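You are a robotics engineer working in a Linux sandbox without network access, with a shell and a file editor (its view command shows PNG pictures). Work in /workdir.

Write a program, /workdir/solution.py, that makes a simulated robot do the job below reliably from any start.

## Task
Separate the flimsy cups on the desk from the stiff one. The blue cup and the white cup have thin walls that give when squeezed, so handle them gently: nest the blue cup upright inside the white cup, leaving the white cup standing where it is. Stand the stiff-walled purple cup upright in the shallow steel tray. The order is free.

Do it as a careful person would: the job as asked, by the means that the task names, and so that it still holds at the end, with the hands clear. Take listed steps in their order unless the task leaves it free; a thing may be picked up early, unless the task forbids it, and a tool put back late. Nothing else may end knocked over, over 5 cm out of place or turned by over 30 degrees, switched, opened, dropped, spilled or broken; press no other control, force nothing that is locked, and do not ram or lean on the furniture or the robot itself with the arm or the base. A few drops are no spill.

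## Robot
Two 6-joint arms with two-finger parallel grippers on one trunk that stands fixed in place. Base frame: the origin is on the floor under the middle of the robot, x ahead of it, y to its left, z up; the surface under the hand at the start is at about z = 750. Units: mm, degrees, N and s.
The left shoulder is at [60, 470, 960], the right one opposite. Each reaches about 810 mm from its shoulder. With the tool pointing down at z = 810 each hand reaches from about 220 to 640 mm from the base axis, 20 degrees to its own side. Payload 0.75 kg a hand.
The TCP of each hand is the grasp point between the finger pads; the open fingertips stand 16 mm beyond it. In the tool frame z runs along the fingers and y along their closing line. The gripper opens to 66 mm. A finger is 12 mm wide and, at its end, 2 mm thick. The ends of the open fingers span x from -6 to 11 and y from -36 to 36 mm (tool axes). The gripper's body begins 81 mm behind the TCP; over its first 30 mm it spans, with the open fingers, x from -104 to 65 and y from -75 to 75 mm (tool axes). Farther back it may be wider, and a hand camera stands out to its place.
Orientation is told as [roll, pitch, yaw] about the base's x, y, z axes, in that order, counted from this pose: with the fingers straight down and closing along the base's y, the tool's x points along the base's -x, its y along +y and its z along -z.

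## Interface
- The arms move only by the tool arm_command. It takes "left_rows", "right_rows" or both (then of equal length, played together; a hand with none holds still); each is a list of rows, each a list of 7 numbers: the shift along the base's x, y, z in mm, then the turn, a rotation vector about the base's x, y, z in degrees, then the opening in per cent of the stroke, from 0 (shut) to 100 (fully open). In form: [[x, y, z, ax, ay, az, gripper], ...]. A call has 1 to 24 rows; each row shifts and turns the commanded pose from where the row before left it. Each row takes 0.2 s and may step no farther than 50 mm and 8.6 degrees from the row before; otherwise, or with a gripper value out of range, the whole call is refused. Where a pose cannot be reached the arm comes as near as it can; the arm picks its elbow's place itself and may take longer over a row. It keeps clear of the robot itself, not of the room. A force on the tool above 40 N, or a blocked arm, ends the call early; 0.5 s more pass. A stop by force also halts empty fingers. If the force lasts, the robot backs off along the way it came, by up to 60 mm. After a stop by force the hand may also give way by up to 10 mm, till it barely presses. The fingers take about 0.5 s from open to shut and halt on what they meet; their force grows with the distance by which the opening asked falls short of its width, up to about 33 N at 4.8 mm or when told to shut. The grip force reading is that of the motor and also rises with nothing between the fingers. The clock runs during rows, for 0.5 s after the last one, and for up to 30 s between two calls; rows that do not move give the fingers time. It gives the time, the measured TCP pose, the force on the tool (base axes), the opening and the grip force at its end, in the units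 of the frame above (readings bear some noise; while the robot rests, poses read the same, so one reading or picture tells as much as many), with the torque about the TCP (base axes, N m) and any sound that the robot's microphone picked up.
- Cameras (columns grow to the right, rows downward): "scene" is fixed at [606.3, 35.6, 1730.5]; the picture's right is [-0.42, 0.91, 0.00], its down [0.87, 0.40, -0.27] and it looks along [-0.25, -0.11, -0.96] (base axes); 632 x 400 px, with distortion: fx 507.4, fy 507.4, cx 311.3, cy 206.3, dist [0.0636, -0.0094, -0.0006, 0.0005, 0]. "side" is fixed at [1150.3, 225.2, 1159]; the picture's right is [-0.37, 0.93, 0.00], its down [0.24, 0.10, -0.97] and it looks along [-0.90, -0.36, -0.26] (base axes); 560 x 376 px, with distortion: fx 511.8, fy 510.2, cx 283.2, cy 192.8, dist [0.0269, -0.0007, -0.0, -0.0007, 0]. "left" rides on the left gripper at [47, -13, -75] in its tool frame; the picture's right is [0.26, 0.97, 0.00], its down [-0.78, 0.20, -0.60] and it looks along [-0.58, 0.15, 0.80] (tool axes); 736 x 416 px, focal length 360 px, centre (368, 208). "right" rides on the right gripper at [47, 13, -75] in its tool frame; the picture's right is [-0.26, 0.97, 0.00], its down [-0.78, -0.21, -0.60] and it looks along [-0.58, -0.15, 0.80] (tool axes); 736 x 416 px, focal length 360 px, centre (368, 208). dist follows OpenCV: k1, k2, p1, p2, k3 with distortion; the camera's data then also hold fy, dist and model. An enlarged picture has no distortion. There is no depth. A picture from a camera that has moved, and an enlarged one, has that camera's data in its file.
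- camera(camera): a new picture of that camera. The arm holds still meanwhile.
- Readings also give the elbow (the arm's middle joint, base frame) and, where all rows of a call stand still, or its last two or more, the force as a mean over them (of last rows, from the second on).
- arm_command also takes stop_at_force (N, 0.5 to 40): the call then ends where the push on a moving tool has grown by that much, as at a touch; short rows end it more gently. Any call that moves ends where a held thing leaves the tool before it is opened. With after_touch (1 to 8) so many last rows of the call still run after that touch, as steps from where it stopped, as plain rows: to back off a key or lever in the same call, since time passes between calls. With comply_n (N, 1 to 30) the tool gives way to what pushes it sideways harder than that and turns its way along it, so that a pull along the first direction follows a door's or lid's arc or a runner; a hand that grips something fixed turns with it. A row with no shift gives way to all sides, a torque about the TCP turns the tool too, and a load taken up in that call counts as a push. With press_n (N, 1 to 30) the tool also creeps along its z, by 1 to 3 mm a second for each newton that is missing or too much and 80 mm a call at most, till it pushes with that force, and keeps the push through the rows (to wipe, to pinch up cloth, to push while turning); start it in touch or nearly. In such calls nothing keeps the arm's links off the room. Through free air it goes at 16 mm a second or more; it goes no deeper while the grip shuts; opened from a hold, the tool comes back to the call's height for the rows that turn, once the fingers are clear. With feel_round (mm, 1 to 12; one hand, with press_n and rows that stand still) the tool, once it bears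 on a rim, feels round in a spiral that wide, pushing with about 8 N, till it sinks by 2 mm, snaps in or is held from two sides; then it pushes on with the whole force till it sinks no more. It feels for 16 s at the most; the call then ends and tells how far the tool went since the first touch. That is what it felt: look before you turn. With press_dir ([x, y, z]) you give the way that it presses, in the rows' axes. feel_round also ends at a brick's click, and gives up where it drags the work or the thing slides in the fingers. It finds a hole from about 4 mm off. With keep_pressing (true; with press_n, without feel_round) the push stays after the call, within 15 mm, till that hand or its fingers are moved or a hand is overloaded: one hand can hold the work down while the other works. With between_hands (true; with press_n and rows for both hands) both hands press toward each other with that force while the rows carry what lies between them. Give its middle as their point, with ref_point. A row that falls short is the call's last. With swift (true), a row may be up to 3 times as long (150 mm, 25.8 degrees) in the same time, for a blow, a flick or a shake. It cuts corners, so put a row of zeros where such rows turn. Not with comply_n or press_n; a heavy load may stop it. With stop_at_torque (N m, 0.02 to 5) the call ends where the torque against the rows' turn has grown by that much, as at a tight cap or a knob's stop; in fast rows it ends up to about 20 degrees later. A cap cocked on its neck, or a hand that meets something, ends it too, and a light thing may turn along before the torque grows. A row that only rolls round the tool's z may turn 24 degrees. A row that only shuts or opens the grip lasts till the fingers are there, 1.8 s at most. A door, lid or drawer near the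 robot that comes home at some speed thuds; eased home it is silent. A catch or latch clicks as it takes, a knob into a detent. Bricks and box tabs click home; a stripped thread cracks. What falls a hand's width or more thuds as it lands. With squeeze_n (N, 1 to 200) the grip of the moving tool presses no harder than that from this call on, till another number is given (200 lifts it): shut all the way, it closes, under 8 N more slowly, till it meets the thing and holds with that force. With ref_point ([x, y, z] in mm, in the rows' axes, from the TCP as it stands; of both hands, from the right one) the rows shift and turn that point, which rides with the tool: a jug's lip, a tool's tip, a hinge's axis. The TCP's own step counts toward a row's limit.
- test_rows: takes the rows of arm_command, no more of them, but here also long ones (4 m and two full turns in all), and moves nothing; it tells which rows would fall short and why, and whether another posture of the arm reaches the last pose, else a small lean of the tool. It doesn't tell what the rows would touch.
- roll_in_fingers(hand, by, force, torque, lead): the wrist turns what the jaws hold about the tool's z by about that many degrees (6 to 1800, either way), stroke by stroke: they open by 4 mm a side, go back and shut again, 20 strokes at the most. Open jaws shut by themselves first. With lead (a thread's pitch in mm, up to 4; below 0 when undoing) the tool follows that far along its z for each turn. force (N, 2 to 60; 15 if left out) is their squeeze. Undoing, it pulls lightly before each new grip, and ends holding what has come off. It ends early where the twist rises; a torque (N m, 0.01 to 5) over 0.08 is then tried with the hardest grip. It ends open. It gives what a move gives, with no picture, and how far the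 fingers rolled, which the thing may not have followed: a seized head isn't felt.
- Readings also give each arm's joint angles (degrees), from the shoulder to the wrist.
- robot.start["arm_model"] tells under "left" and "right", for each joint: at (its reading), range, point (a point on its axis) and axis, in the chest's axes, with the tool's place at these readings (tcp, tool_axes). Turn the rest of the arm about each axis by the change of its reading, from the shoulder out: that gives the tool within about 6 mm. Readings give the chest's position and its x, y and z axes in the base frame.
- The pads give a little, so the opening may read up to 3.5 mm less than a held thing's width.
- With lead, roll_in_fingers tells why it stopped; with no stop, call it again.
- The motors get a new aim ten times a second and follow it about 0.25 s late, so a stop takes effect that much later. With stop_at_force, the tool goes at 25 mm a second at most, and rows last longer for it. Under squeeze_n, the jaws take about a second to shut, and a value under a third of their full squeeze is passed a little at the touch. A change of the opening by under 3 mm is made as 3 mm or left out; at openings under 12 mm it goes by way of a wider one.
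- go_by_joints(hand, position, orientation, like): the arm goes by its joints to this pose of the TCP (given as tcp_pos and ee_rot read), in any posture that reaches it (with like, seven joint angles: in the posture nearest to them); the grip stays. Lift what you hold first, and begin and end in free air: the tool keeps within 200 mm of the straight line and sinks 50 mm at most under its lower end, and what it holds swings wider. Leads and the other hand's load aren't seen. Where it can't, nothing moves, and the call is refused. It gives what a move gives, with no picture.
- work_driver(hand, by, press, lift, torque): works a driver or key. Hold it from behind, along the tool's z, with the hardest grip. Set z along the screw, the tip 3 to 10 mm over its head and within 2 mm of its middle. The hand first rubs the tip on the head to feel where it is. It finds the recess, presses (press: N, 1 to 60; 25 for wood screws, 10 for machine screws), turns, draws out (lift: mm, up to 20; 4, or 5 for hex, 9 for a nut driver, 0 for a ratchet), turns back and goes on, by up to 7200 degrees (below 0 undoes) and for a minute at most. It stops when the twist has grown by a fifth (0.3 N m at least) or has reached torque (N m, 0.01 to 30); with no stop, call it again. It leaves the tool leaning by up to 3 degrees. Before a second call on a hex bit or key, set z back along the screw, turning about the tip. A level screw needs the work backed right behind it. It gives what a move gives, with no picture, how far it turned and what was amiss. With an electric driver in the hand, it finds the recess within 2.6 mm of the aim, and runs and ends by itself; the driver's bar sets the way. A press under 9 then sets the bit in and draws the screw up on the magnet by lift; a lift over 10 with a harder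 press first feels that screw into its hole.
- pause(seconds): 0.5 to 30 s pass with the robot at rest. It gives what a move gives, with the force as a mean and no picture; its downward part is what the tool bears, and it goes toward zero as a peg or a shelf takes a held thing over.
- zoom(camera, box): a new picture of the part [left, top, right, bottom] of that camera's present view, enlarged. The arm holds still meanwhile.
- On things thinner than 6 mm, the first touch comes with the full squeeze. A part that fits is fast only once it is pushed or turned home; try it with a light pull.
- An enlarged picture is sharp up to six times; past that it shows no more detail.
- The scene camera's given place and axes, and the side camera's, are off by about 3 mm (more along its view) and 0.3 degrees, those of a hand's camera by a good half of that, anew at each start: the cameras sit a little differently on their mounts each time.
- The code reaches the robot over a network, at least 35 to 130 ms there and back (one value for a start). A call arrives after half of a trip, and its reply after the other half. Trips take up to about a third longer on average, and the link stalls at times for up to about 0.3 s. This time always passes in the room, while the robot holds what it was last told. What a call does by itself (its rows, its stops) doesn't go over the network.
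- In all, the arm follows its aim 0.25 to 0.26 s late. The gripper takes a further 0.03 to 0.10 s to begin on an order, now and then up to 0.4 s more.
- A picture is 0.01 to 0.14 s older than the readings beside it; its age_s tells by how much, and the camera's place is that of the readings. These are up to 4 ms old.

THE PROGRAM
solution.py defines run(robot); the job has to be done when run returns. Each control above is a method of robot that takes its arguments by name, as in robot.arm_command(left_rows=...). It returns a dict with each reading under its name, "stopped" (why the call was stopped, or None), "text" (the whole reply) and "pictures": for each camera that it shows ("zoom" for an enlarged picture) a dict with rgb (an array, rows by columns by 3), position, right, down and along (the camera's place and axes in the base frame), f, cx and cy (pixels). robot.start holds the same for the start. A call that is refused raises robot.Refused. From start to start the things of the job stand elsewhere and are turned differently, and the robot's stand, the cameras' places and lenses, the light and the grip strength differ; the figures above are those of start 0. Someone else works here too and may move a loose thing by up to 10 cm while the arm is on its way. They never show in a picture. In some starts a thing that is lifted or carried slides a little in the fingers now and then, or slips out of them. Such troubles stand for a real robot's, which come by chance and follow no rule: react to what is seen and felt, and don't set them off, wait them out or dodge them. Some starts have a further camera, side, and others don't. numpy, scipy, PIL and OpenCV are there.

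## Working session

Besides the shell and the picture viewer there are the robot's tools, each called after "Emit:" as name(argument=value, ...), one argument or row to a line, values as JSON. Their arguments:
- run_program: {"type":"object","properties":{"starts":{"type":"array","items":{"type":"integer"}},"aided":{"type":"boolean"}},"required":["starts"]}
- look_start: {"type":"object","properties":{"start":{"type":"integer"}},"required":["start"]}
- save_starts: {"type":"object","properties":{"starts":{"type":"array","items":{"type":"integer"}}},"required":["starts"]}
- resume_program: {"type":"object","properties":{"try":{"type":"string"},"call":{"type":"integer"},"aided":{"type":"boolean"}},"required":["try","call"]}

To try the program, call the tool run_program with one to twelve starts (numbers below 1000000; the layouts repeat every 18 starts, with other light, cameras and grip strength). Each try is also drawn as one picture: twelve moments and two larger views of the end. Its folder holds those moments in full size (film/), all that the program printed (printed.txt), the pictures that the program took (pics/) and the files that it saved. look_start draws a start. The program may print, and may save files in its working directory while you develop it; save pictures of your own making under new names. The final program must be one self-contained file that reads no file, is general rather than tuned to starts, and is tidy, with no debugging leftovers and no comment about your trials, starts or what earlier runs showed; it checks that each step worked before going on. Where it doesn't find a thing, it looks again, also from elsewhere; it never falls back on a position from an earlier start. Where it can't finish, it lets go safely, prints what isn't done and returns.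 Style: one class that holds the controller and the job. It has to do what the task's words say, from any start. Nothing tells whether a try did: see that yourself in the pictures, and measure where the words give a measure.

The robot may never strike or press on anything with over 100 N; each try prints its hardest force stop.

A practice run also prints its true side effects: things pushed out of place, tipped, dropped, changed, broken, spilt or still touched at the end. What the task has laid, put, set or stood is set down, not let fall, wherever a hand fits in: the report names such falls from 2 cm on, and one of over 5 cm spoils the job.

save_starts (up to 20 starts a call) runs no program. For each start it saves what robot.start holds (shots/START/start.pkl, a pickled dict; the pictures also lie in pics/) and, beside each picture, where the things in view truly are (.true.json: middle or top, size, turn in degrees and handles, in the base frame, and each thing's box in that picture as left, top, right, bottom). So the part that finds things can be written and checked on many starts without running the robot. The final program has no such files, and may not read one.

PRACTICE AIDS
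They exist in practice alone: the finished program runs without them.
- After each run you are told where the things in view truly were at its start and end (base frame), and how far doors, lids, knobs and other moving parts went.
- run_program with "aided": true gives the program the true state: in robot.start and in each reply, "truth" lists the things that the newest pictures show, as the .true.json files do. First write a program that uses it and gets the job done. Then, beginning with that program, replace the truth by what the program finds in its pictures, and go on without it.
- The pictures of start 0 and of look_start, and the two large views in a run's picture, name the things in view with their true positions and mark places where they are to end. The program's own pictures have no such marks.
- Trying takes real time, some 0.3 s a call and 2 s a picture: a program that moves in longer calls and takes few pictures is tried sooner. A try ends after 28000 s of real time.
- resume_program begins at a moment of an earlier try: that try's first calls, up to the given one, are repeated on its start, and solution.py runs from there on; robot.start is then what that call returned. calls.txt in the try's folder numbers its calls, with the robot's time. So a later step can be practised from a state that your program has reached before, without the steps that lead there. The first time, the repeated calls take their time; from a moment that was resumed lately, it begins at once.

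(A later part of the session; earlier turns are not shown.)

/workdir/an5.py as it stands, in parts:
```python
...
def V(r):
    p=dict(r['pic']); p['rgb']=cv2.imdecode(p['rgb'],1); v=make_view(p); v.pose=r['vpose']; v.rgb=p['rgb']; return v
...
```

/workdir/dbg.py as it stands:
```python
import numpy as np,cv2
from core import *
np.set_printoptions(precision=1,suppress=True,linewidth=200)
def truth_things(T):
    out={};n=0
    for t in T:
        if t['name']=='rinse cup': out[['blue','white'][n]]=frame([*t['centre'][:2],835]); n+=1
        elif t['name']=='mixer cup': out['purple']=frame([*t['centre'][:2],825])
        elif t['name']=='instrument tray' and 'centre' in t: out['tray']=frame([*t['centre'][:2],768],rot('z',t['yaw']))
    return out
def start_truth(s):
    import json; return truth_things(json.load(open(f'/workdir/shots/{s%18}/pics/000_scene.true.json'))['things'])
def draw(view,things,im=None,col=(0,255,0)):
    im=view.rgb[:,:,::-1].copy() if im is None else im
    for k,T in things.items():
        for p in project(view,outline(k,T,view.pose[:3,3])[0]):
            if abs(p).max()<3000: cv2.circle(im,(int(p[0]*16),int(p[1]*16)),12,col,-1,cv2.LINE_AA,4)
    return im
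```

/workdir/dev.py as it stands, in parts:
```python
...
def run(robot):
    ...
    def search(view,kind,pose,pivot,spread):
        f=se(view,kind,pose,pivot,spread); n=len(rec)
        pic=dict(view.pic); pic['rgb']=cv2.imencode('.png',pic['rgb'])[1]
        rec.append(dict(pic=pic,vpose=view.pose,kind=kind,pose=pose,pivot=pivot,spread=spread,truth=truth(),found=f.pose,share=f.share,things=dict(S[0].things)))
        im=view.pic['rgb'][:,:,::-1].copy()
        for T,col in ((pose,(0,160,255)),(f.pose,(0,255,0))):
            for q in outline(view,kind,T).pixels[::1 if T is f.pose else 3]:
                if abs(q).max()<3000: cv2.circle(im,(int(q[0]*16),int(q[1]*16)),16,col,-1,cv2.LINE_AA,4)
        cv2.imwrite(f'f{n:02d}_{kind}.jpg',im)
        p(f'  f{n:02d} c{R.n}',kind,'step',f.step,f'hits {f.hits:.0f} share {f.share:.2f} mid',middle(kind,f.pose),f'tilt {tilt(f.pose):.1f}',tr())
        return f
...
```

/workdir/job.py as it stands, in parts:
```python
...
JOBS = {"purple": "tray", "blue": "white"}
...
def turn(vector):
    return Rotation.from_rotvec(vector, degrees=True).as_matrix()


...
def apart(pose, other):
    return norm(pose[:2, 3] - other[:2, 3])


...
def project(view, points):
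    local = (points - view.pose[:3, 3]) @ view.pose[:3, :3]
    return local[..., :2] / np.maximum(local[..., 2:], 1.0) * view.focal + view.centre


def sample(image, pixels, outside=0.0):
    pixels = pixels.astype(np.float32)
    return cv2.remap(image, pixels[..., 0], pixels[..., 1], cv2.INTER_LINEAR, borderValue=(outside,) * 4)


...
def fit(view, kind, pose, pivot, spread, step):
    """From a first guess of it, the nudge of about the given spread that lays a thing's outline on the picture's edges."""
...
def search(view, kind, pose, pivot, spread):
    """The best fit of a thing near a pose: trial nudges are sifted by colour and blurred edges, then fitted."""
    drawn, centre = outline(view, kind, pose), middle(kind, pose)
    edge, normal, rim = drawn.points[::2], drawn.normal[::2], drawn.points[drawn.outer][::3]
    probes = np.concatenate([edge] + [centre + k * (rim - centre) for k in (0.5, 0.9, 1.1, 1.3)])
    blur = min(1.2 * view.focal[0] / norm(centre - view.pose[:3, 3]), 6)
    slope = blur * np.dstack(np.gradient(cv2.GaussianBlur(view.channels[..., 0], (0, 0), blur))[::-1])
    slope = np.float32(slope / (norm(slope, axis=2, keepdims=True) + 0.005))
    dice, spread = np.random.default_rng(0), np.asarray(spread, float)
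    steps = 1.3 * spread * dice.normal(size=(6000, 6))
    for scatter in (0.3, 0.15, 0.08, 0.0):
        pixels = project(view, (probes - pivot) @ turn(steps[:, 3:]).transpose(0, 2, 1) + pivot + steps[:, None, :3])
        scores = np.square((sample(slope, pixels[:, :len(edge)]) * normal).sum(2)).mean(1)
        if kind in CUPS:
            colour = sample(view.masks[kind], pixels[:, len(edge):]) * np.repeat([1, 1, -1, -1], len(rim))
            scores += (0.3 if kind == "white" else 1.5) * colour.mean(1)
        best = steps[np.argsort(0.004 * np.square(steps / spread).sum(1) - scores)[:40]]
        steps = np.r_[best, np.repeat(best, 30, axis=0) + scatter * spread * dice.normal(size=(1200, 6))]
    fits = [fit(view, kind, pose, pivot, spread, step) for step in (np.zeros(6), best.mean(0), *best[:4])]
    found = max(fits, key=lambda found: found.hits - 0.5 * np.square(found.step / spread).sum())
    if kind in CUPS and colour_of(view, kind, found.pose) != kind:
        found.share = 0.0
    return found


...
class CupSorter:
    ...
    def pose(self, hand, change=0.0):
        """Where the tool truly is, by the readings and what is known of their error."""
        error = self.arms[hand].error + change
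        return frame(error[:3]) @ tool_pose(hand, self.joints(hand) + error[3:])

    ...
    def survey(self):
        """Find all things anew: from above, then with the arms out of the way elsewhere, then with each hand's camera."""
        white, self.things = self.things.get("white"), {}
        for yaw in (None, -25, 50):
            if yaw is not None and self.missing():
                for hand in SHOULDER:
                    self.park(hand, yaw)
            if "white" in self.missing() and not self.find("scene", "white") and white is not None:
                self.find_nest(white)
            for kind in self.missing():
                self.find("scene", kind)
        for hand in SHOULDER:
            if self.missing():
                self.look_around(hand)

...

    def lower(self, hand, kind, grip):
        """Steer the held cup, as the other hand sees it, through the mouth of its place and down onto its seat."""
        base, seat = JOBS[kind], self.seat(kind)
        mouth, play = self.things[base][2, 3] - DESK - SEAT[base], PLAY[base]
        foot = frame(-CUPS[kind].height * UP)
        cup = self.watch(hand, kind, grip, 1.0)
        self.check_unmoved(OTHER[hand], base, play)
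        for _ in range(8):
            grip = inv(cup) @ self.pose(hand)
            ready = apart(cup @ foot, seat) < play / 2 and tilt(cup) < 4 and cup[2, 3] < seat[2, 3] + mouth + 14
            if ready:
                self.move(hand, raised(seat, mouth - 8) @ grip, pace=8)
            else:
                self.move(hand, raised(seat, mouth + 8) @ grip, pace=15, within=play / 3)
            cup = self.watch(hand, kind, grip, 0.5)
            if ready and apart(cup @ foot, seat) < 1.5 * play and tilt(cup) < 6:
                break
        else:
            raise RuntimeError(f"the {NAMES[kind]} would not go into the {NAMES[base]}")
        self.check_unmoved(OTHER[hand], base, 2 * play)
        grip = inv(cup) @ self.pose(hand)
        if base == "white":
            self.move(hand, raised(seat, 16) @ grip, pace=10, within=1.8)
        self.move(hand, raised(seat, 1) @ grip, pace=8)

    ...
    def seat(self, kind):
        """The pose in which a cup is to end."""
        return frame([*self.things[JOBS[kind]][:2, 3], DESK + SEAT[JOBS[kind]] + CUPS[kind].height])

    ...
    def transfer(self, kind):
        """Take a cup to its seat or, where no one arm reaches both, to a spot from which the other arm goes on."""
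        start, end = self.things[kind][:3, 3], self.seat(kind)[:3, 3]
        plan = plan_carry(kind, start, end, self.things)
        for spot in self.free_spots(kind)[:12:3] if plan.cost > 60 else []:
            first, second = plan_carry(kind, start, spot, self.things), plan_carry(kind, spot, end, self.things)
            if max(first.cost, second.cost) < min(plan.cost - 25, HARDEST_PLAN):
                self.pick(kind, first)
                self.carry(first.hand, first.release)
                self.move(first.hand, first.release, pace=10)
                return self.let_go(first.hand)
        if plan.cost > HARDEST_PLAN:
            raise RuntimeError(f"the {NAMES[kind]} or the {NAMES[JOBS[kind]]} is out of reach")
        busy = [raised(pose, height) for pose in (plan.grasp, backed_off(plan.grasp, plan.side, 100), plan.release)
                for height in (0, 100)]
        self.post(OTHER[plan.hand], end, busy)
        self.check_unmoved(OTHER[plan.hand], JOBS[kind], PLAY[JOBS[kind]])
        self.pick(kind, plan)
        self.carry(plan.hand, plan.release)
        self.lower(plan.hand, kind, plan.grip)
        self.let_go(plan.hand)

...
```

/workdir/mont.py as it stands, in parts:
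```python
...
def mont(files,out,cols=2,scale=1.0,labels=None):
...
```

```bash
cd /workdir && ls runs/011_start104 runs/011_start104/film && tail -n 70 runs/011_start104/log.txt | cut -c1-200; cat show.py; cat mont.py; cat an5.py | head -30
```

```text
runs/011_start104:
calls.txt
f00_white.jpg
f01_tray.jpg
f02_blue.jpg
f03_purple.jpg
f04_blue.jpg
f05_purple.jpg
f06_blue.jpg
f07_purple.jpg
f08_white.jpg
f09_tray.jpg
f10_tray.jpg
f11_purple.jpg
f12_purple.jpg
f13_purple.jpg
f14_purple.jpg
f15_tray.jpg
f16_purple.jpg
f17_purple.jpg
f18_tray.jpg
f19_white.jpg
f20_tray.jpg
f21_blue.jpg
f22_purple.jpg
f23_purple.jpg
f24_white.jpg
f25_tray.jpg
f26_blue.jpg
f27_purple.jpg
f28_purple.jpg
f29_white.jpg
f30_tray.jpg
f31_blue.jpg
f32_purple.jpg
f33_purple.jpg
f34_purple.jpg
f35_purple.jpg
f36_purple.jpg
f37_blue.jpg
f38_blue.jpg
f39_white.jpg
f40_white.jpg
f41_blue.jpg
f42_blue.jpg
f43_blue.jpg
f44_blue.jpg
f45_white.jpg
f46_blue.jpg
f47_blue.jpg
f48_blue.jpg
f49_white.jpg
f50_white.jpg
f51_white.jpg
f52_white.jpg
f53_white.jpg
f54_blue.jpg
f55_tray.jpg
f56_purple.jpg
f57_purple.jpg
f58_purple.jpg
f59_white.jpg
f60_white.jpg
f61_white.jpg
f62_white.jpg
f63_blue.jpg
f64_tray.jpg
f65_purple.jpg
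f66_purple.jpg
f67_purple.jpg
f68_white.jpg
f69_white.jpg
f70_white.jpg
f71_white.jpg
f72_blue.jpg
f73_tray.jpg
f74_purple.jpg
f75_purple.jpg
f76_purple.jpg
f77_purple.jpg
f78_purple.jpg
f79_purple.jpg
f80_purple.jpg
f81_purple.jpg
f82_purple.jpg
f83_blue.jpg
f84_white.jpg
f85_tray.jpg
f86_blue.jpg
f87_white.jpg
f88_tray.jpg
f89_purple.jpg
f90_purple.jpg
f91_purple.jpg
film
film.png
job_copy.py
log.pkl
log.txt
pics
printed.txt
solution.py

runs/011_start104/film:
00_0s.png
01_14s.png
02_36s.png
03_62s.png
04_73s.png
05_83s.png
06_104s.png
07_138s.png
08_167s.png
09_183s.png
10_203s.png
11_218s.png
 155.3   f54 c132 blue step [ 0.   0.9 -0.1 -0.  -0.   0. ] hits 80 share 1.00 mid [ 528.  -155.8  825.4] tilt 0.0 
 155.3   f55 c134 tray step [ 0.7  1.7 -5.1  0.  -0.   0.1] hits 94 share 1.00 mid [391.   -8.6 753.9] tilt 0.0 
 155.3 find scene tray True [391.   -9.4 768. ]
 155.3   f56 c136 purple step [  6.3 -19.6   0.8  -0.    0.    0. ] hits 37 share 0.28 mid [406.3 -29.6 788.3] tilt 0.0 
 155.3   f57 c137 purple step [34.  -6.9 -0.4  0.  -0.   0. ] hits 46 share 0.00 mid [ 534.  -151.9  787.1] tilt 0.0 
 155.3   f58 c138 purple step [-28.7  28.9   2.   -0.    0.   -0. ] hits 40 share 0.30 mid [406.3 -31.1 789.5] tilt 0.0 
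 155.3 find scene purple False 
 155.3 STOP 139 stopped in row 14 (left hand): the force on the tool passed its limit at 40 N (the readings are from after the stop); the commanded pose is now the measured one
 163.2 swing RAISED stopped in row 14 (left hand): the force on the tool passed its limit at 40 N (the readings are from after the stop); the commanded pose is now the measured one 
 166.2 swing c140 l [ 271.8  392.9 1093.8] err [ 3.2  0.3 -3.4] q [-20 -24 108   1  97  -1] op 65.7 
 167.3 swing c141 r [ 271.8 -392.9 1093.8] err [ 5.   0.2 -3.5] q [ 20 -24 108   0  97   0] op 65.9 
 167.3   f59 c143 white step [ 1.1 17.1  0.9  0.  -0.   0. ] hits 19 share 0.12 mid [771.1 152.1 793.4] tilt 0.0 
 167.3   f60 c144 white step [-14.1  17.8   1.    0.   -0.    0. ] hits 39 share 0.28 mid [435.9  32.8 793.5] tilt 0.0 
 167.3   f61 c145 white step [-40.3 -16.5  -1.6   0.   -0.    0. ] hits 19 share 0.24 mid [414.7 -76.5 790.9] tilt 0.0 
 167.3   f62 c146 white step [-13.3 -22.6  -1.1  -0.    0.   -0. ] hits 22 share 0.16 mid [416.7  57.4 791.4] tilt 0.0 
 167.3 find scene white False 
 167.3   f63 c147 blue step [ 0.  -0.  -0.1  0.  -0.   0. ] hits 80 share 1.00 mid [ 528.  -155.8  825.4] tilt 0.0 
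 167.3   f64 c149 tray step [ 0.7  1.7 -5.2  0.  -0.   0.1] hits 95 share 1.00 mid [391.   -8.6 753.8] tilt 0.0 
 167.3 find scene tray True [391.   -9.4 768. ]
 167.3   f65 c151 purple step [  6.2 -19.7   0.8   0.    0.   -0. ] hits 42 share 0.32 mid [406.2 -29.7 788.3] tilt 0.0 
 167.3   f66 c152 purple step [-28.7  29.1   2.4   0.    0.   -0. ] hits 42 share 0.32 mid [406.3 -30.9 789.9] tilt 0.0 
 167.3   f67 c153 purple step [17.   6.1  1.2  0.   0.  -0. ] hits 53 share 0.00 mid [ 537.  -153.9  788.7] tilt 0.0 
 167.3 find scene purple False 
 167.3 STOP 154 stopped in row 14 (left hand): the force on the tool passed its limit at 40 N (the readings are from after the stop); the commanded pose is now the measured one
 175.2 swing RAISED stopped in row 14 (left hand): the force on the tool passed its limit at 40 N (the readings are from after the stop); the commanded pose is now the measured one 
 178.2 swing c155 l [ 271.8  392.9 1093.8] err [ 2.8  0.7 -2.9] q [-20 -24 108   0  97  -1] op 65.7 
 179.2 swing c156 r [ 271.8 -392.9 1093.8] err [-1.9  0.2  4.3] q [ 20 -26 108   0  97   0] op 65.9 
 179.2   f68 c158 white step [-0.9 18.7  2.3  0.   0.  -0. ] hits 21 share 0.14 mid [769.1 153.7 794.8] tilt 0.0 
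 179.2   f69 c159 white step [-12.   18.7  -0.6  -0.    0.    0. ] hits 35 share 0.25 mid [438.   33.7 791.9] tilt 0.0 
 179.2   f70 c160 white step [-40.3 -16.4  -1.6   0.   -0.    0. ] hits 17 share 0.22 mid [414.7 -76.4 790.9] tilt 0.0 
 179.2   f71 c161 white step [  3.1 -30.5  -1.7   0.   -0.   -0. ] hits 30 share 0.21 mid [403.1  59.5 790.8] tilt 0.0 
 179.2 find scene white False 
 179.2   f72 c162 blue step [ 0.  -0.  -0.1  0.  -0.   0. ] hits 80 share 1.00 mid [ 528.  -155.8  825.4] tilt 0.0 
 179.2   f73 c164 tray step [ 0.7  1.7 -5.2  0.  -0.   0.1] hits 94 share 1.00 mid [391.   -8.6 753.8] tilt 0.0 
 179.2 find scene tray True [391.   -9.4 768. ]
 179.2   f74 c166 purple step [  6.6 -21.1  -0.2  -0.   -0.   -0. ] hits 40 share 0.30 mid [406.6 -31.1 787.3] tilt 0.0 
 179.2   f75 c167 purple step [-28.2  29.    0.    0.   -0.    0. ] hits 44 share 0.33 mid [406.8 -31.  787.5] tilt 0.0 
 179.2   f76 c168 purple step [17.   1.   0.6  0.   0.   0. ] hits 54 share 0.00 mid [ 537.  -154.   788.1] tilt 0.0 
 179.2 find scene purple False 
 187.5 swing c169 l [ 264.2  565.2 1093.8] err [-3.5 -4.   2.8] q [ 25 -26 108   0  98   0] op 65.7 
 191.1 swing c170 r [ 264.2 -565.2 1093.8] err [ 2.1  0.8 -3.8] q [-24 -24 108   0  97   0] op 65.9 
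 191.1   f77 c172 purple step [  6.7 -20.3  -0.7   0.    0.    0. ] hits 43 share 0.33 mid [406.7 -30.3 786.8] tilt 0.0 
 191.1   f78 c173 purple step [-28.   28.3   1.4   0.   -0.   -0. ] hits 44 share 0.34 mid [407.  -31.7 788.9] tilt 0.0 
 191.1   f79 c174 purple step [ 30.4 -10.7   1.8   0.    0.   -0. ] hits 19 share 0.00 mid [ 530.4 -155.7  789.3] tilt 0.0 
 191.1 find scene purple False 
 197.9 swing c175 l [ 204.9  297.4 1093.8] err [ 5.  -1.6 -1.4] q [-50 -24 108   1  97   0] op 65.7 
 203.3 swing c176 r [ 204.9 -297.4 1093.8] err [ 1.5 -4.6  4.9] q [ 49 -26 108   0  97  -1] op 65.9 
 203.3   f80 c178 purple step [ 16.5 -15.9   0.4  -0.   -0.   -0. ] hits 45 share 0.34 mid [406.5 -30.9 787.9] tilt 0.0 
 203.3   f81 c179 purple step [-28.1  30.    1.   -0.   -0.   -0. ] hits 51 share 0.38 mid [406.9 -30.  788.5] tilt 0.0 
 203.3   f82 c180 purple step [ 25.2 -14.6   2.7   0.    0.   -0. ] hits 20 share 0.00 mid [ 530.2 -154.6  790.2] tilt 0.0 
 203.3 find scene purple False 
 207.5 swing c181 r [ 271.8 -392.9 1093.8] err [ 1.3  1.2 -4.4] q [ 20 -24 108   0  97   0] op 65.9 
 210.9 swing c182 l [364.7 237.6 937.4] err [-0.6  1.7 -4.1] q [-36  -5 126  -3  32   5] op 65.7 
 210.9   f83 c183 blue step [0. 0. 0. 0. 0. 0.] hits 0 share 0.00 mid [ 527.9 -155.8  825.5] tilt 0.0 
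 210.9   cal l ('blue', 1.0) False sur 0.0 [0. 0. 0. 0. 0. 0. 0. 0. 0.]
 210.9   f84 c184 white step [ 7.4  3.6 -1.8 -2.4 -1.6  9.7] hits 37 share 0.33 mid [ 610.3 -114.1  815.5] tilt 2.9 
 210.9   cal l ('white', 1.0) False sur 3.4 [0. 0. 0. 0. 0. 0. 0. 0. 0.]
 210.9   f85 c185 tray step [ 2.5 -5.9  0.7  5.3 -0.4 -4.2] hits 40 share 0.73 mid [374.6  -0.  734.5] tilt 5.3 
 210.9   cal l ('tray', 1.0) True sur 2.1 [-2.5  4.8 -0.2  1.1 -0.8  0.5 -4.2 -1.6 -1.5]
 210.9   f86 c186 blue step [-0.8  1.2 -0.8  0.2 -0.7 -0.2] hits 23 share 0.00 mid [ 527.7 -154.9  826.1] tilt 0.7 
 210.9   cal l ('blue', 0.35) False sur 0.6 [-2.5  4.8 -0.2  1.1 -0.8  0.5 -4.2 -1.6 -1.5]
 210.9   f87 c187 white step [-0.6 -1.3 -1.6  1.8  0.  -1.4] hits 64 share 0.40 mid [ 517.  -156.3  776.9] tilt 1.8 
 210.9   cal l ('white', 0.35) False sur 8.5 [-2.5  4.8 -0.2  1.1 -0.8  0.5 -4.2 -1.6 -1.5]
 210.9   f88 c188 tray step [ 0.4 -1.5  0.4  0.1 -0.   0.1] hits 35 share 0.66 mid [391.8 -10.5 759. ] tilt 0.1 
 210.9   cal l ('tray', 0.35) True sur 0.6 [-3.   5.5 -0.2  0.9 -1.   0.6 -3.9 -1.6 -1.9]
 210.9   f89 c190 purple step [-0.   0.1  1.5 -0.   0.  -0. ] hits 17 share 0.23 mid [375.   75.1 789. ] tilt 0.0 
 210.9   f90 c191 purple step [ 1.7 30.5  7.4  0.  -0.  -0. ] hits 33 share 0.32 mid [386.7 -24.5 794.9] tilt 0.0 
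 210.9   f91 c192 purple step [  6.4 -19.   17.1  -0.   -0.   -0. ] hits 55 share 0.57 mid [381.4  -9.  804.6] tilt 0.0 
 210.9 find left purple True [392.  -44.2 825. ]
 218.3 swing c193 l [ 271.8  392.9 1093.8] err [-1.7  0.3  0.9] q [-22 -24 107   4  98   1] op 65.7 
import sys
from an5 import *
from mont import mont
def overlay(r,f=None,k=2):
    v=V(r); f=f or search(v,r['kind'],r['pose'],r['pivot'],r['spread'])
    im=cv2.resize(v.rgb[:,:,::-1],None,fx=k,fy=k,interpolation=cv2.INTER_CUBIC)
    P,N,m,w=find_edges(v,r['kind'],f.pose,3); px=project(v,P)
    for p,n,mm,ww in zip(px,N,m,w):
        q=(p+mm*n+0.5)*k-0.5; c=(0,255,0) if abs(mm)<1.2 and ww>0.5 else ((0,255,255) if abs(mm)<1.2 and ww>0 else (0,0,255))
        cv2.circle(im,(int(q[0]*16),int(q[1]*16)),20,c,-1,cv2.LINE_AA,4)
    a=outline(v,r['kind'],f.pose).pixels; lo=np.maximum((a.min(0)-25)*k,0).astype(int); hi=((a.max(0)+25)*k).astype(int)
    return im[lo[1]:hi[1],lo[0]:hi[0]],f
if __name__=='__main__':
    ims=[];labs=[]
    for a in sys.argv[1:]:
        d,i=a.split(':'); R=pickle.load(open(glob.glob('runs/'+d.replace('_','_start'))[0]+'/log.pkl','rb'))
        for j in i.split(','):
            im,f=overlay(R[int(j)]); ims.append(im); labs.append(f'{d}:{j} {f.share:.2f}')
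    mont(ims,'/tmp/m.png',min(len(ims),3),1.0 if len(ims)<4 else 0.75,labs)
import sys,cv2,numpy as np
def mont(files,out,cols=2,scale=1.0,labels=None):
    ims=[cv2.imread(f) if isinstance(f,str) else f for f in files]
    H=max(i.shape[0] for i in ims);W=max(i.shape[1] for i in ims)
    o=[]
    for k,(f,i) in enumerate(zip(files,ims)):
        c=np.zeros((H,W,3),np.uint8);c[:i.shape[0],:i.shape[1]]=i
        c=cv2.resize(c,None,fx=scale,fy=scale,interpolation=cv2.INTER_AREA)
        lab=labels[k] if labels else (f.split('/')[-1][:-4] if isinstance(f,str) else '')
        cv2.putText(c,lab,(4,14),0,0.5,(0,255,255),1);o.append(c)
    while len(o)%cols:o.append(o[0]*0)
    cv2.imwrite(out,np.vstack([np.hstack(o[j:j+cols]) for j in range(0,len(o),cols)]))
if __name__=='__main__':
    mont(sys.argv[4:],sys.argv[1],int(sys.argv[2]),float(sys.argv[3]))
import sys,pickle,glob,re
from dbg import start_truth
from job import *
import job
np.set_printoptions(precision=1,suppress=True,linewidth=220,sign=' ',floatmode='fixed')
def V(r):
    p=dict(r['pic']); p['rgb']=cv2.imdecode(p['rgb'],1); v=make_view(p); v.pose=r['vpose']; v.rgb=p['rgb']; return v
if __name__=='__main__':
  for d in sys.argv[2:]:
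    R=pickle.load(open(d+'/log.pkl','rb')); TH=start_truth(int(d.split('start')[1].strip('/'))); k=sys.argv[1]; b={'purple':'tray','blue':'white'}[k]
    W=[(i,r) for i,r in enumerate(R) if r['spread'][5]==0.1 and r['kind']==k and k in r['truth']]
    E=lambda r,P: middle(k,P)-middle(b,r['things'][b])-(np.array(r['truth'][k]['centre'])-middle(b,TH[b]))
    if len(W)<4: print(d,'few'); continue
    print(d[-4:],W[2][0],'arm',E(W[0][1],W[0][1]['pose']),'obs',E(W[2][1],W[2][1]['found']),'%.2f'%W[2][1]['share'],'scene',E(W[3][1],W[3][1]['found']),'%.2f'%W[3][1]['share'],'true',np.array(W[2][1]['truth'][k]['centre'])-middle(b,TH[b]),W[2][1]['truth'][k]['tilt'])
```

```bash
cd /workdir && python3 mont.py /tmp/m.png 2 1.0 runs/011_start104/f22_purple.jpg runs/011_start104/f23_purple.jpg runs/011_start104/f91_purple.jpg runs/011_start104/f83_blue.jpg; ls runs/011_start104/pics | head -50; sed -n 55,66p runs/011_start104/calls.txt | cut -c1-400
```

```text
000_left.json
000_left.png
000_right.json
000_right.png
000_scene.json
000_scene.png
000_side.json
000_side.png
004_scene.json
004_scene.png
005_zoom.json
005_zoom.png
006_scene.json
006_scene.png
007_zoom.json
007_zoom.png
008_scene.json
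008_scene.png
009_zoom.json
009_zoom.png
010_scene.json
010_scene.png
011_zoom.json
011_zoom.png
013_zoom.json
013_zoom.png
014_zoom.json
014_zoom.png
015_zoom.json
015_zoom.png
017_zoom.json
017_zoom.png
018_zoom.json
018_zoom.png
019_zoom.json
019_zoom.png
020_zoom.json
020_zoom.png
024_zoom.json
024_zoom.png
026_zoom.json
026_zoom.png
028_zoom.json
028_zoom.png
040_zoom.json
040_zoom.png
041_zoom.json
041_zoom.png
045_zoom.json
045_zoom.png
55 62.7 s camera
56 62.9 s zoom
57 63.4 s zoom
58 66.9 s arm_command
59 69.9 s arm_command
60 70.9 s arm_command
61 71.0 s camera
62 71.3 s zoom
63 71.6 s camera
64 72.5 s zoom
65 72.7 s camera
66 72.9 s zoom
```

View /tmp/m.png

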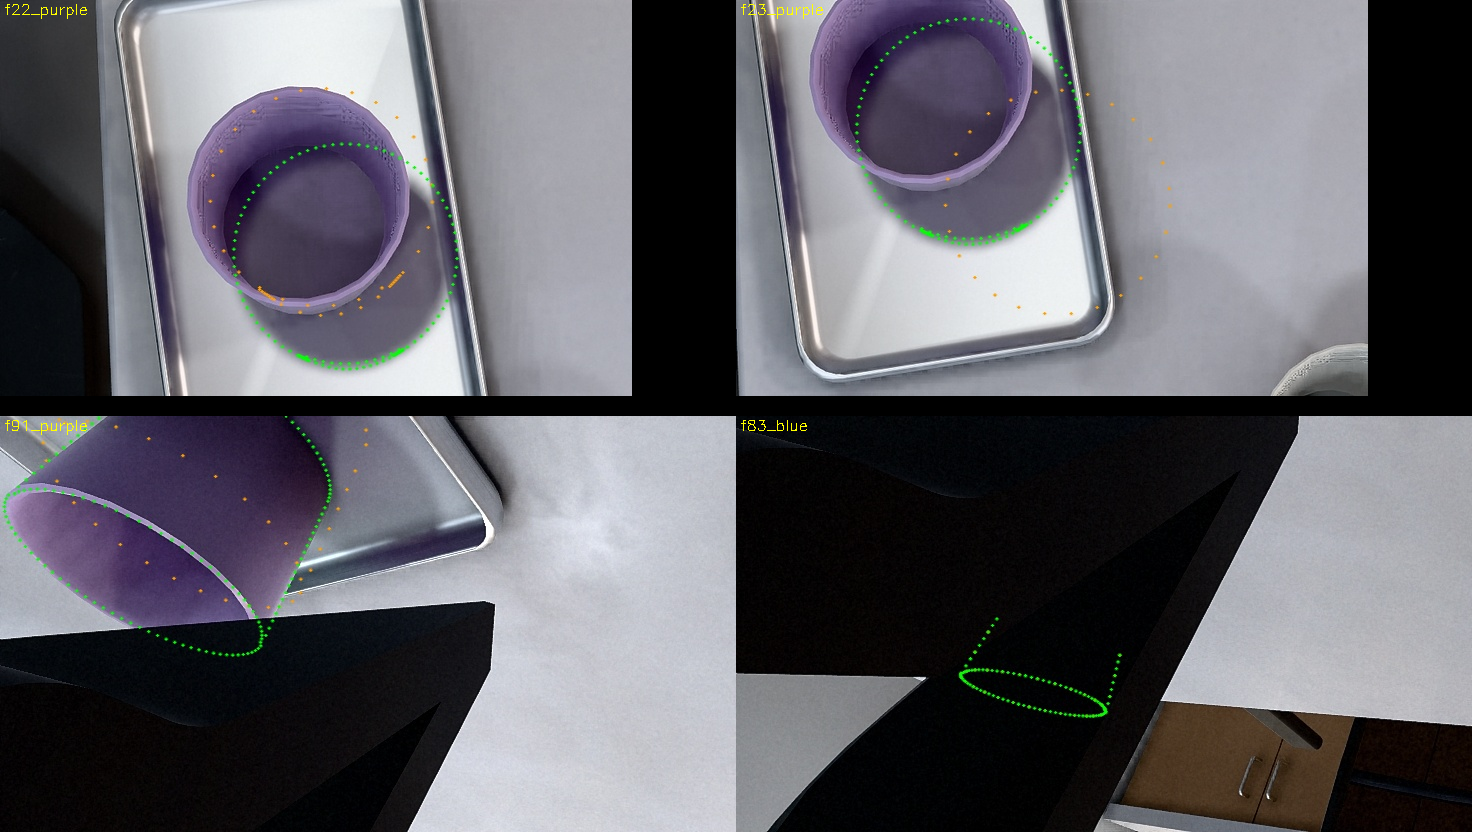

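View /workdir/runs/011_start104/film.png

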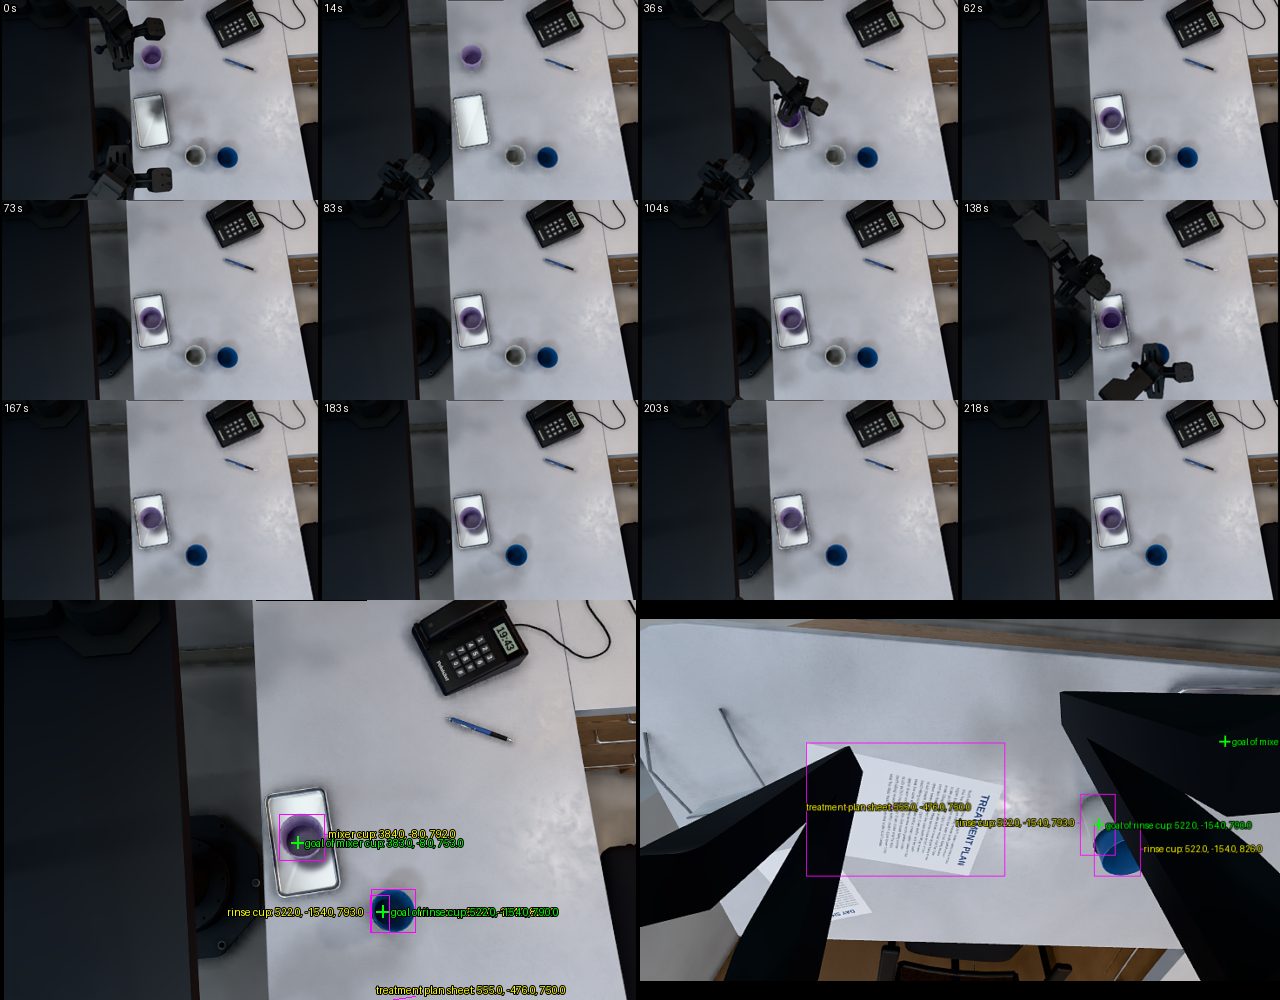

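```bash
cd /workdir && ls shots/*/pics/*side.png | wc -l; python3 mont.py /tmp/m.png 3 0.9 runs/011_start104/pics/000_side.png runs/011_start104/pics/000_left.png $(ls shots/*/pics/*side.png | head -7); cat runs/011_start104/printed.txt
```

```text
58
Starting over: stopped in row 14 (left hand): the force on the tool passed its limit at 40 N (the readings are from after the stop); the commanded pose is now the measured one
Starting over: stopped in row 14 (left hand): the force on the tool passed its limit at 40 N (the readings are from after the stop); the commanded pose is now the measured one
Starting over: stopped in row 14 (left hand): the force on the tool passed its limit at 40 N (the readings are from after the stop); the commanded pose is now the measured one
Starting over: stopped in row 14 (left hand): the force on the tool passed its limit at 40 N (the readings are from after the stop); the commanded pose is now the measured one
```

View /tmp/m.png

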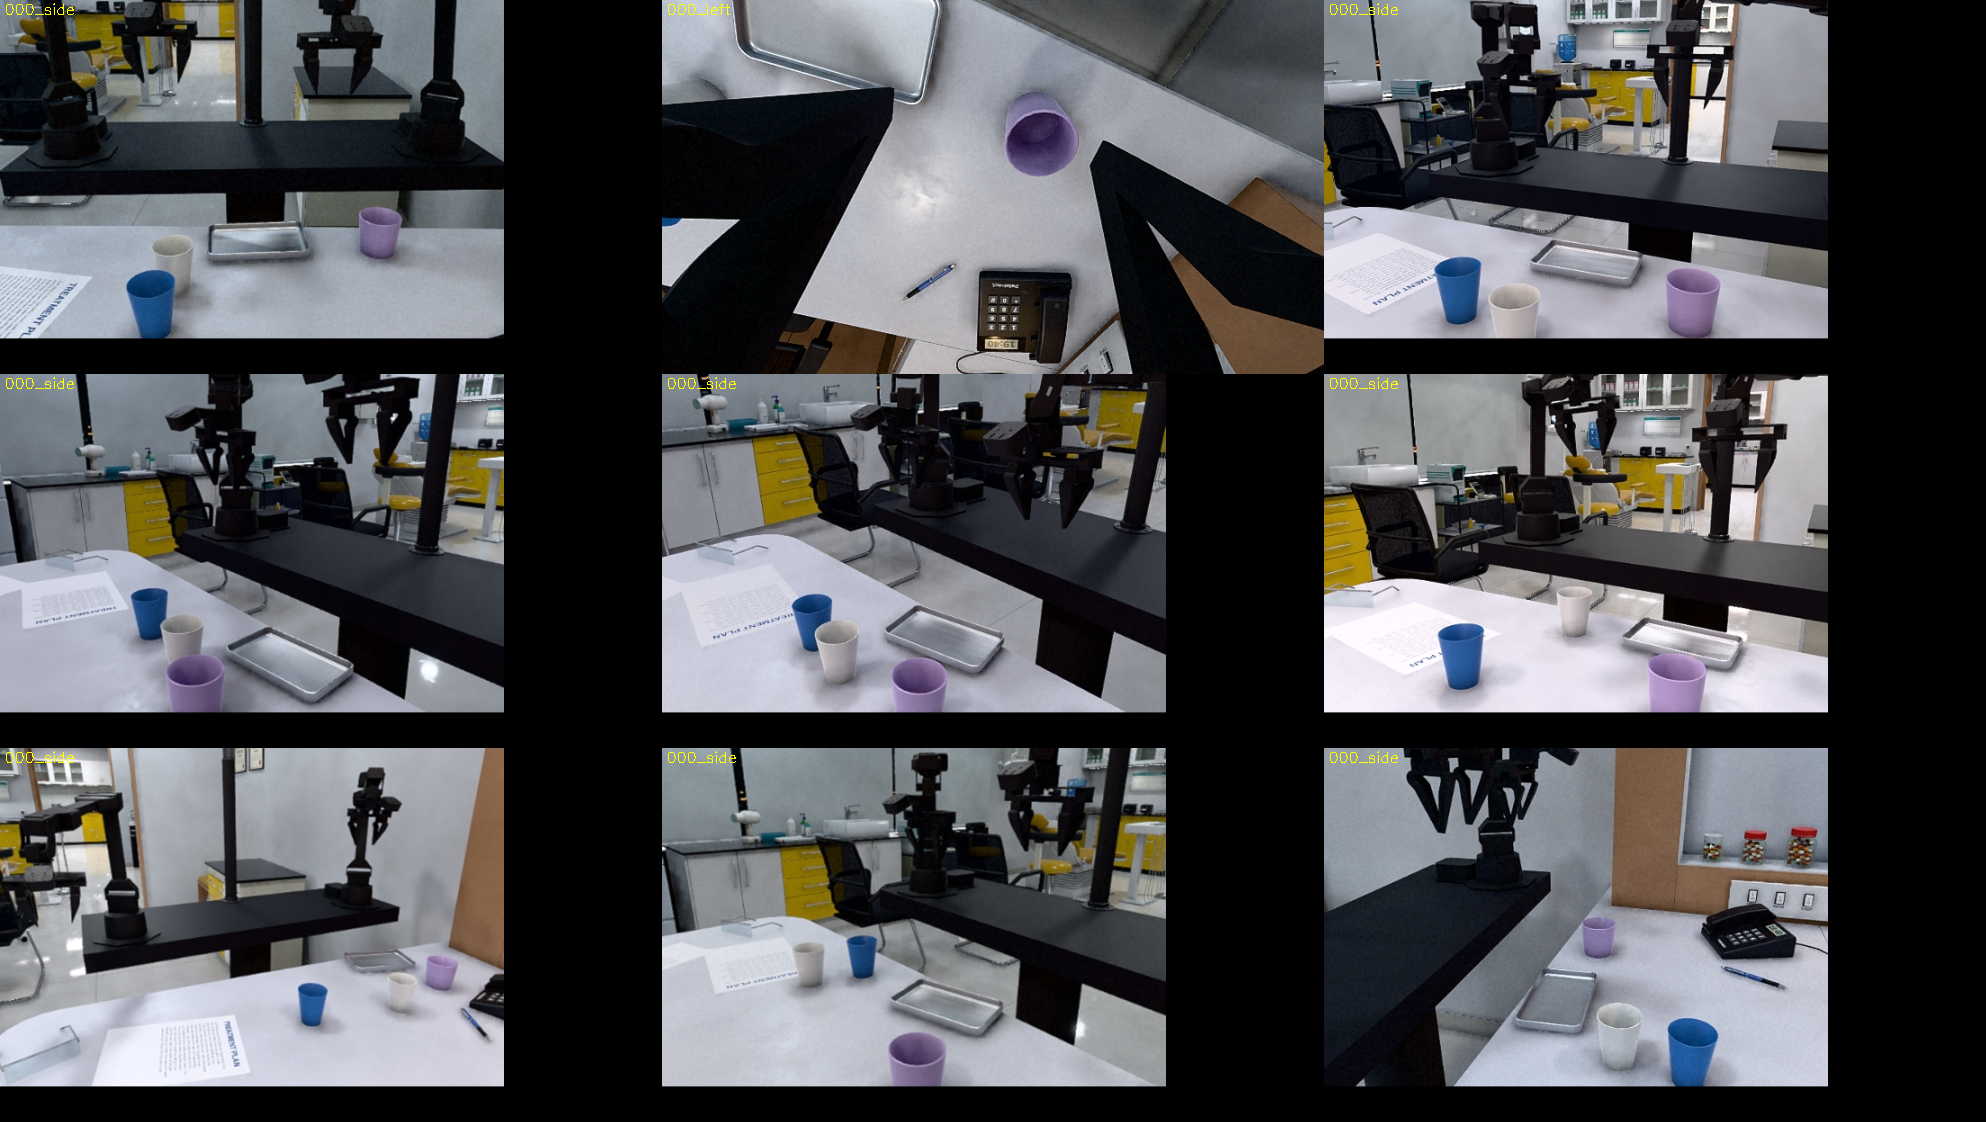

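```bash
cd /workdir && cat dbg.py | head -30; python3 - <<'E'
import json,glob
for s in range(0,58):
    T={}
    for f in glob.glob(f'shots/{s}/pics/*.true.json'):
        d=json.load(open(f)); d=d if isinstance(d,list) else d.get('things',d)
        for t in d:
            T[t['name']+str(t.get('centre',t.get('top')))]=t
    if s<18 or s in (18,36):
        print(s,[(t['name'][:9],[int(x) for x in t.get('centre',t.get('top'))][:2]) for t in T.values() if t['name'] not in ('day sheet','treatment plan sheet','safety glasses')])
E
```

```text
import numpy as np,cv2
from core import *
np.set_printoptions(precision=1,suppress=True,linewidth=200)
def truth_things(T):
    out={};n=0
    for t in T:
        if t['name']=='rinse cup': out[['blue','white'][n]]=frame([*t['centre'][:2],835]); n+=1
        elif t['name']=='mixer cup': out['purple']=frame([*t['centre'][:2],825])
        elif t['name']=='instrument tray' and 'centre' in t: out['tray']=frame([*t['centre'][:2],768],rot('z',t['yaw']))
    return out
def start_truth(s):
    import json; return truth_things(json.load(open(f'/workdir/shots/{s%18}/pics/000_scene.true.json'))['things'])
def draw(view,things,im=None,col=(0,255,0)):
    im=view.rgb[:,:,::-1].copy() if im is None else im
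    for k,T in things.items():
        for p in project(view,outline(k,T,view.pose[:3,3])[0]):
            if abs(p).max()<3000: cv2.circle(im,(int(p[0]*16),int(p[1]*16)),12,col,-1,cv2.LINE_AA,4)
    return im
0 [('rinse cup', [615, -190]), ('rinse cup', [660, -66]), ('mixer cup', [506, 150]), ('instrumen', [377, -67]), ('instrumen', [377, -67])]
1 [('rinse cup', [487, -184]), ('rinse cup', [503, -33]), ('mixer cup', [549, 83]), ('instrumen', [358, 65]), ('instrumen', [358, 65])]
2 [('rinse cup', [477, -280]), ('rinse cup', [566, -113]), ('mixer cup', [552, 179]), ('instrumen', [382, 37]), ('instrumen', [382, 37])]
3 [('rinse cup', [446, -144]), ('rinse cup', [580, -59]), ('mixer cup', [559, 100]), ('instrumen', [357, 59]), ('instrumen', [357, 59])]
4 [('rinse cup', [469, -115]), ('rinse cup', [631, 109]), ('mixer cup', [526, 254]), ('instrumen', [427, 76]), ('instrumen', [427, 76]), ('desk phon', [702, 366])]
5 [('rinse cup', [609, -150]), ('rinse cup', [716, -148]), ('mixer cup', [655, 247]), ('instrumen', [572, 7]), ('instrumen', [572, 7])]
6 [('rinse cup', [673, -156]), ('rinse cup', [519, -176]), ('mixer cup', [514, 263]), ('instrumen', [357, 90]), ('instrumen', [357, 90])]
7 [('rinse cup', [445, -240]), ('rinse cup', [626, -52]), ('mixer cup', [561, 153]), ('instrumen', [361, 49]), ('instrumen', [361, 49])]
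8 [('rinse cup', [451, -209]), ('rinse cup', [675, -163]), ('mixer cup', [561, 223]), ('instrumen', [512, 79]), ('instrumen', [512, 79])]
9 [('rinse cup', [560, 18]), ('rinse cup', [576, 162]), ('mixer cup', [412, 391]), ('instrumen', [351, 142]), ('instrumen', [351, 142])]
10 [('rinse cup', [599, -180]), ('rinse cup', [611, -73]), ('mixer cup', [571, 81]), ('instrumen', [413, -37]), ('instrumen', [413, -37])]
11 [('rinse cup', [684, -175]), ('rinse cup', [431, -122]), ('mixer cup', [606, 145]), ('instrumen', [380, 82]), ('instrumen', [380, 82])]
12 [('rinse cup', [628, -115]), ('rinse cup', [671, 122]), ('mixer cup', [621, 321]), ('instrumen', [433, 270]), ('instrumen', [433, 270])]
13 [('rinse cup', [500, -169]), ('rinse cup', [616, -199]), ('mixer cup', [645, 230]), ('instrumen', [452, 71]), ('instrumen', [452, 71])]
14 [('rinse cup', [628, -171]), ('rinse cup', [521, -154]), ('mixer cup', [411, 229]), ('instrumen', [383, -8]), ('instrumen', [383, -8])]
15 [('rinse cup', [616, -134]), ('rinse cup', [608, -30]), ('mixer cup', [598, 145]), ('instrumen', [422, 87]), ('instrumen', [422, 87])]
16 [('rinse cup', [435, -236]), ('rinse cup', [651, -112]), ('mixer cup', [574, 147]), ('instrumen', [380, -66]), ('instrumen', [380, -66])]
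17 [('rinse cup', [497, -181]), ('rinse cup', [657, -216]), ('mixer cup', [629, 135]), ('instrumen', [386, 93]), ('instrumen', [386, 93])]
18 [('rinse cup', [615, -190]), ('rinse cup', [660, -66]), ('mixer cup', [506, 150]), ('instrumen', [377, -67]), ('instrumen', [377, -67])]
36 [('rinse cup', [615, -190]), ('rinse cup', [660, -66]), ('mixer cup', [506, 150]), ('instrumen', [376, -67]), ('instrumen', [376, -67])]
```

```bash
cd /workdir && cat > /tmp/a.py <<'E'
import sys; sys.path.insert(0,'/workdir')
from an5 import *
from mont import mont
R=pickle.load(open('runs/011_start104/log.pkl','rb'))
r=R[22]; v=V(r)
light,bl,pu=cv2.GaussianBlur(v.channels,(0,0),1.2).transpose(2,0,1)
s=pu/(light+0.1)
for n,(x,y) in dict(shadow=(380,320),floor=(310,230),wall=(260,120),rim=(192,200),desk=(560,200),tray=(260,40)).items(): print(n,v.rgb[y,x],'%.3f %.3f %.3f %.3f'%(light[y,x],bl[y,x],pu[y,x],s[y,x]))
g=lambda a:cv2.cvtColor(np.uint8(np.clip(a,0,1)*255),cv2.COLOR_GRAY2BGR)
mont([v.rgb[:,:,::-1],g(s/0.25),g(v.masks['purple']/2+.5),g(pu*6)],'/tmp/m.png',2,0.8)
E
python3 /tmp/a.py; ls runs | cut -c1-3 | uniq -c
```

```text
shadow [  98   92  111] 0.456 0.046 0.054 0.097
floor [ 73  64  88] 0.339 0.054 0.071 0.163
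wall [ 113   96  139] 0.512 0.100 0.133 0.216
rim [ 153  130  173] 0.683 0.068 0.145 0.185
desk [ 165  166  174] 0.762 0.014 0.017 0.019
tray [ 233  237  239] 1.071 -0.005 -0.005 -0.004
      1 002
      4 003
      2 004
      4 005
      3 006
      3 009
     12 010
      8 011
```

View /tmp/m.png

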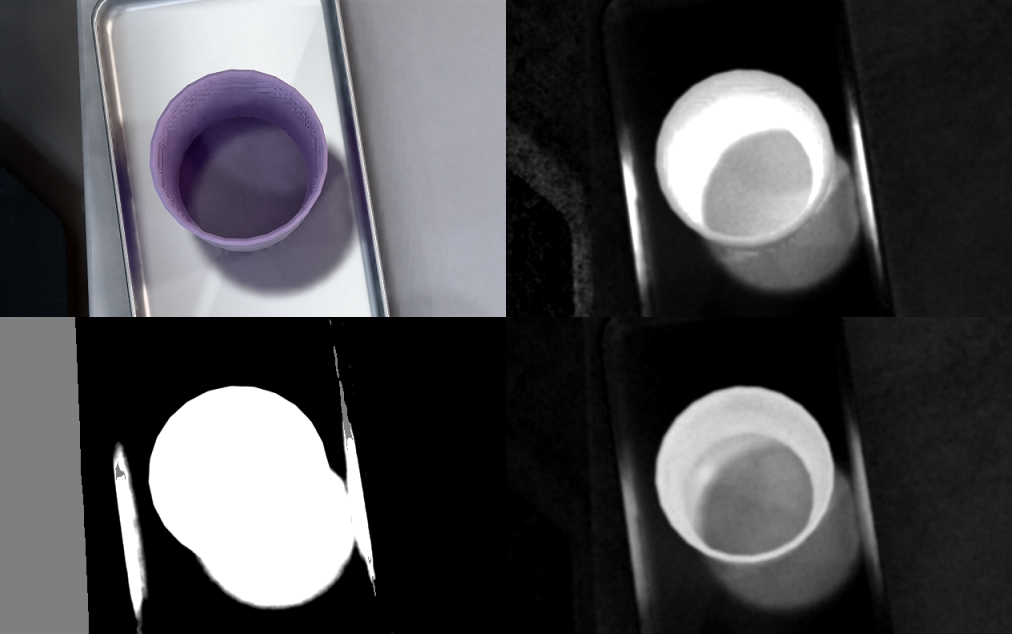

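```bash
cd /workdir && cp job.py job_v2.py && python3 - <<'E'
s=open('job.py').read()
old=s[s.index('    dice, spread = np.random.default_rng(0)'):s.index('    found = max(fits')]
new='''    dice, starts = np.random.default_rng(0), [np.zeros(6)]
    for colour_weight in {"tray": [0], "white": [0.3]}.get(kind, [1.5, 0.3]):
        steps = 1.3 * spread * dice.normal(size=(6000, 6))
        for scatter in (0.3, 0.15, 0.08, 0.0):
            pixels = project(view, (probes - pivot) @ turn(steps[:, 3:]).transpose(0, 2, 1) + pivot + steps[:, None, :3])
            scores = np.square((sample(slope, pixels[:, :len(edge)]) * normal).sum(2)).mean(1)
            if colour_weight:
                colour = sample(view.masks[kind], pixels[:, len(edge):]) * np.repeat([1, 1, -1, -1], len(rim))
                scores += colour_weight * colour.mean(1)
            best = steps[np.argsort(0.004 * np.square(steps / spread).sum(1) - scores)[:40]]
            steps = np.r_[best, np.repeat(best, 30, axis=0) + scatter * spread * dice.normal(size=(1200, 6))]
        starts += [best.mean(0), *best[:3]]
    fits = [fit(view, kind, pose, pivot, spread, step) for step in starts]
'''
s=s.replace(old,new)
s=s.replace("for yaw in (None, -25, 50):","for yaw in (None, 50):")
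s=s.replace('''    def lower(self, hand, kind, grip):''','''    def lower(self, kind, plan):''')
s=s.replace('''        base, seat = JOBS[kind], self.seat(kind)
''','''        hand, grip, base, seat = plan.hand, plan.grip, JOBS[kind], plan.release @ inv(plan.grip)
''')
s=s.replace("self.lower(plan.hand, kind, plan.grip)","self.lower(kind, plan)")
open('job.py','w').write(s)
E
cat > reg.py <<'E'
# re-run search on logged pictures, report where the result differs from the logged one
from an5 import *
from multiprocessing import Pool
import time
def one(d):
    out=[];R=pickle.load(open(d+'/log.pkl','rb')); t=time.process_time()
    for i,r in enumerate(R):
        v=V(r)
        if r['kind']=='blue' and 'white' in r['things'] and apart(r['pose'],r['things']['white'])<25: v.hidden_below=min(r['things']['white'][2,3],r['pose'][2,3]-20)
        v.hidden_below=r.get('hidden',v.hidden_below)
        f=search(v,r['kind'],r['pose'],r['pivot'],np.array(r['spread'],float))
        dd=norm(project(v,f.pose[:3,3])-project(v,r['found'][:3,3]))
        if max(f.share,r['share'])>0.4 and (dd>3 or abs(f.share-r['share'])>0.12): out.append(f"{d[5:]}:{i} {r['kind']} sp{r['spread'][0]:.0f} {r['share']:.2f}->{f.share:.2f} px {dd:.0f}")
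    return out,len(R),time.process_time()-t
if __name__=='__main__':
    n=T=0
    for o,k,t in Pool(2).imap(one,sys.argv[1:]):
        n+=k;T+=t
        for l in o: print(l)
    print(n,T/n)
E
OMP_NUM_THREADS=1 OPENBLAS_NUM_THREADS=1 python3 reg.py runs/011*
```

```text
011_start102:30 purple sp3 0.41->0.55 px 10
011_start104:13 purple sp2 0.43->0.73 px 21
011_start104:22 purple sp8 0.30->0.89 px 75
011_start104:27 purple sp8 0.31->0.89 px 74
011_start104:32 purple sp8 0.31->0.89 px 76
011_start104:34 purple sp8 0.35->0.90 px 75
011_start104:56 purple sp8 0.28->0.88 px 71
011_start104:65 purple sp8 0.32->0.88 px 71
011_start104:74 purple sp8 0.30->0.89 px 75
011_start104:77 purple sp8 0.33->0.90 px 74
011_start104:80 purple sp8 0.34->0.85 px 74
011_start104:90 purple sp8 0.32->0.45 px 11
405 0.3411312776493827
```

```bash
cd /workdir && sed -i "s/rec.append(dict(pic=pic,/rec.append(dict(hidden=view.hidden_below,pic=pic,/" dev.py && cp dev.py solution.py
```

```text
(no output)
```

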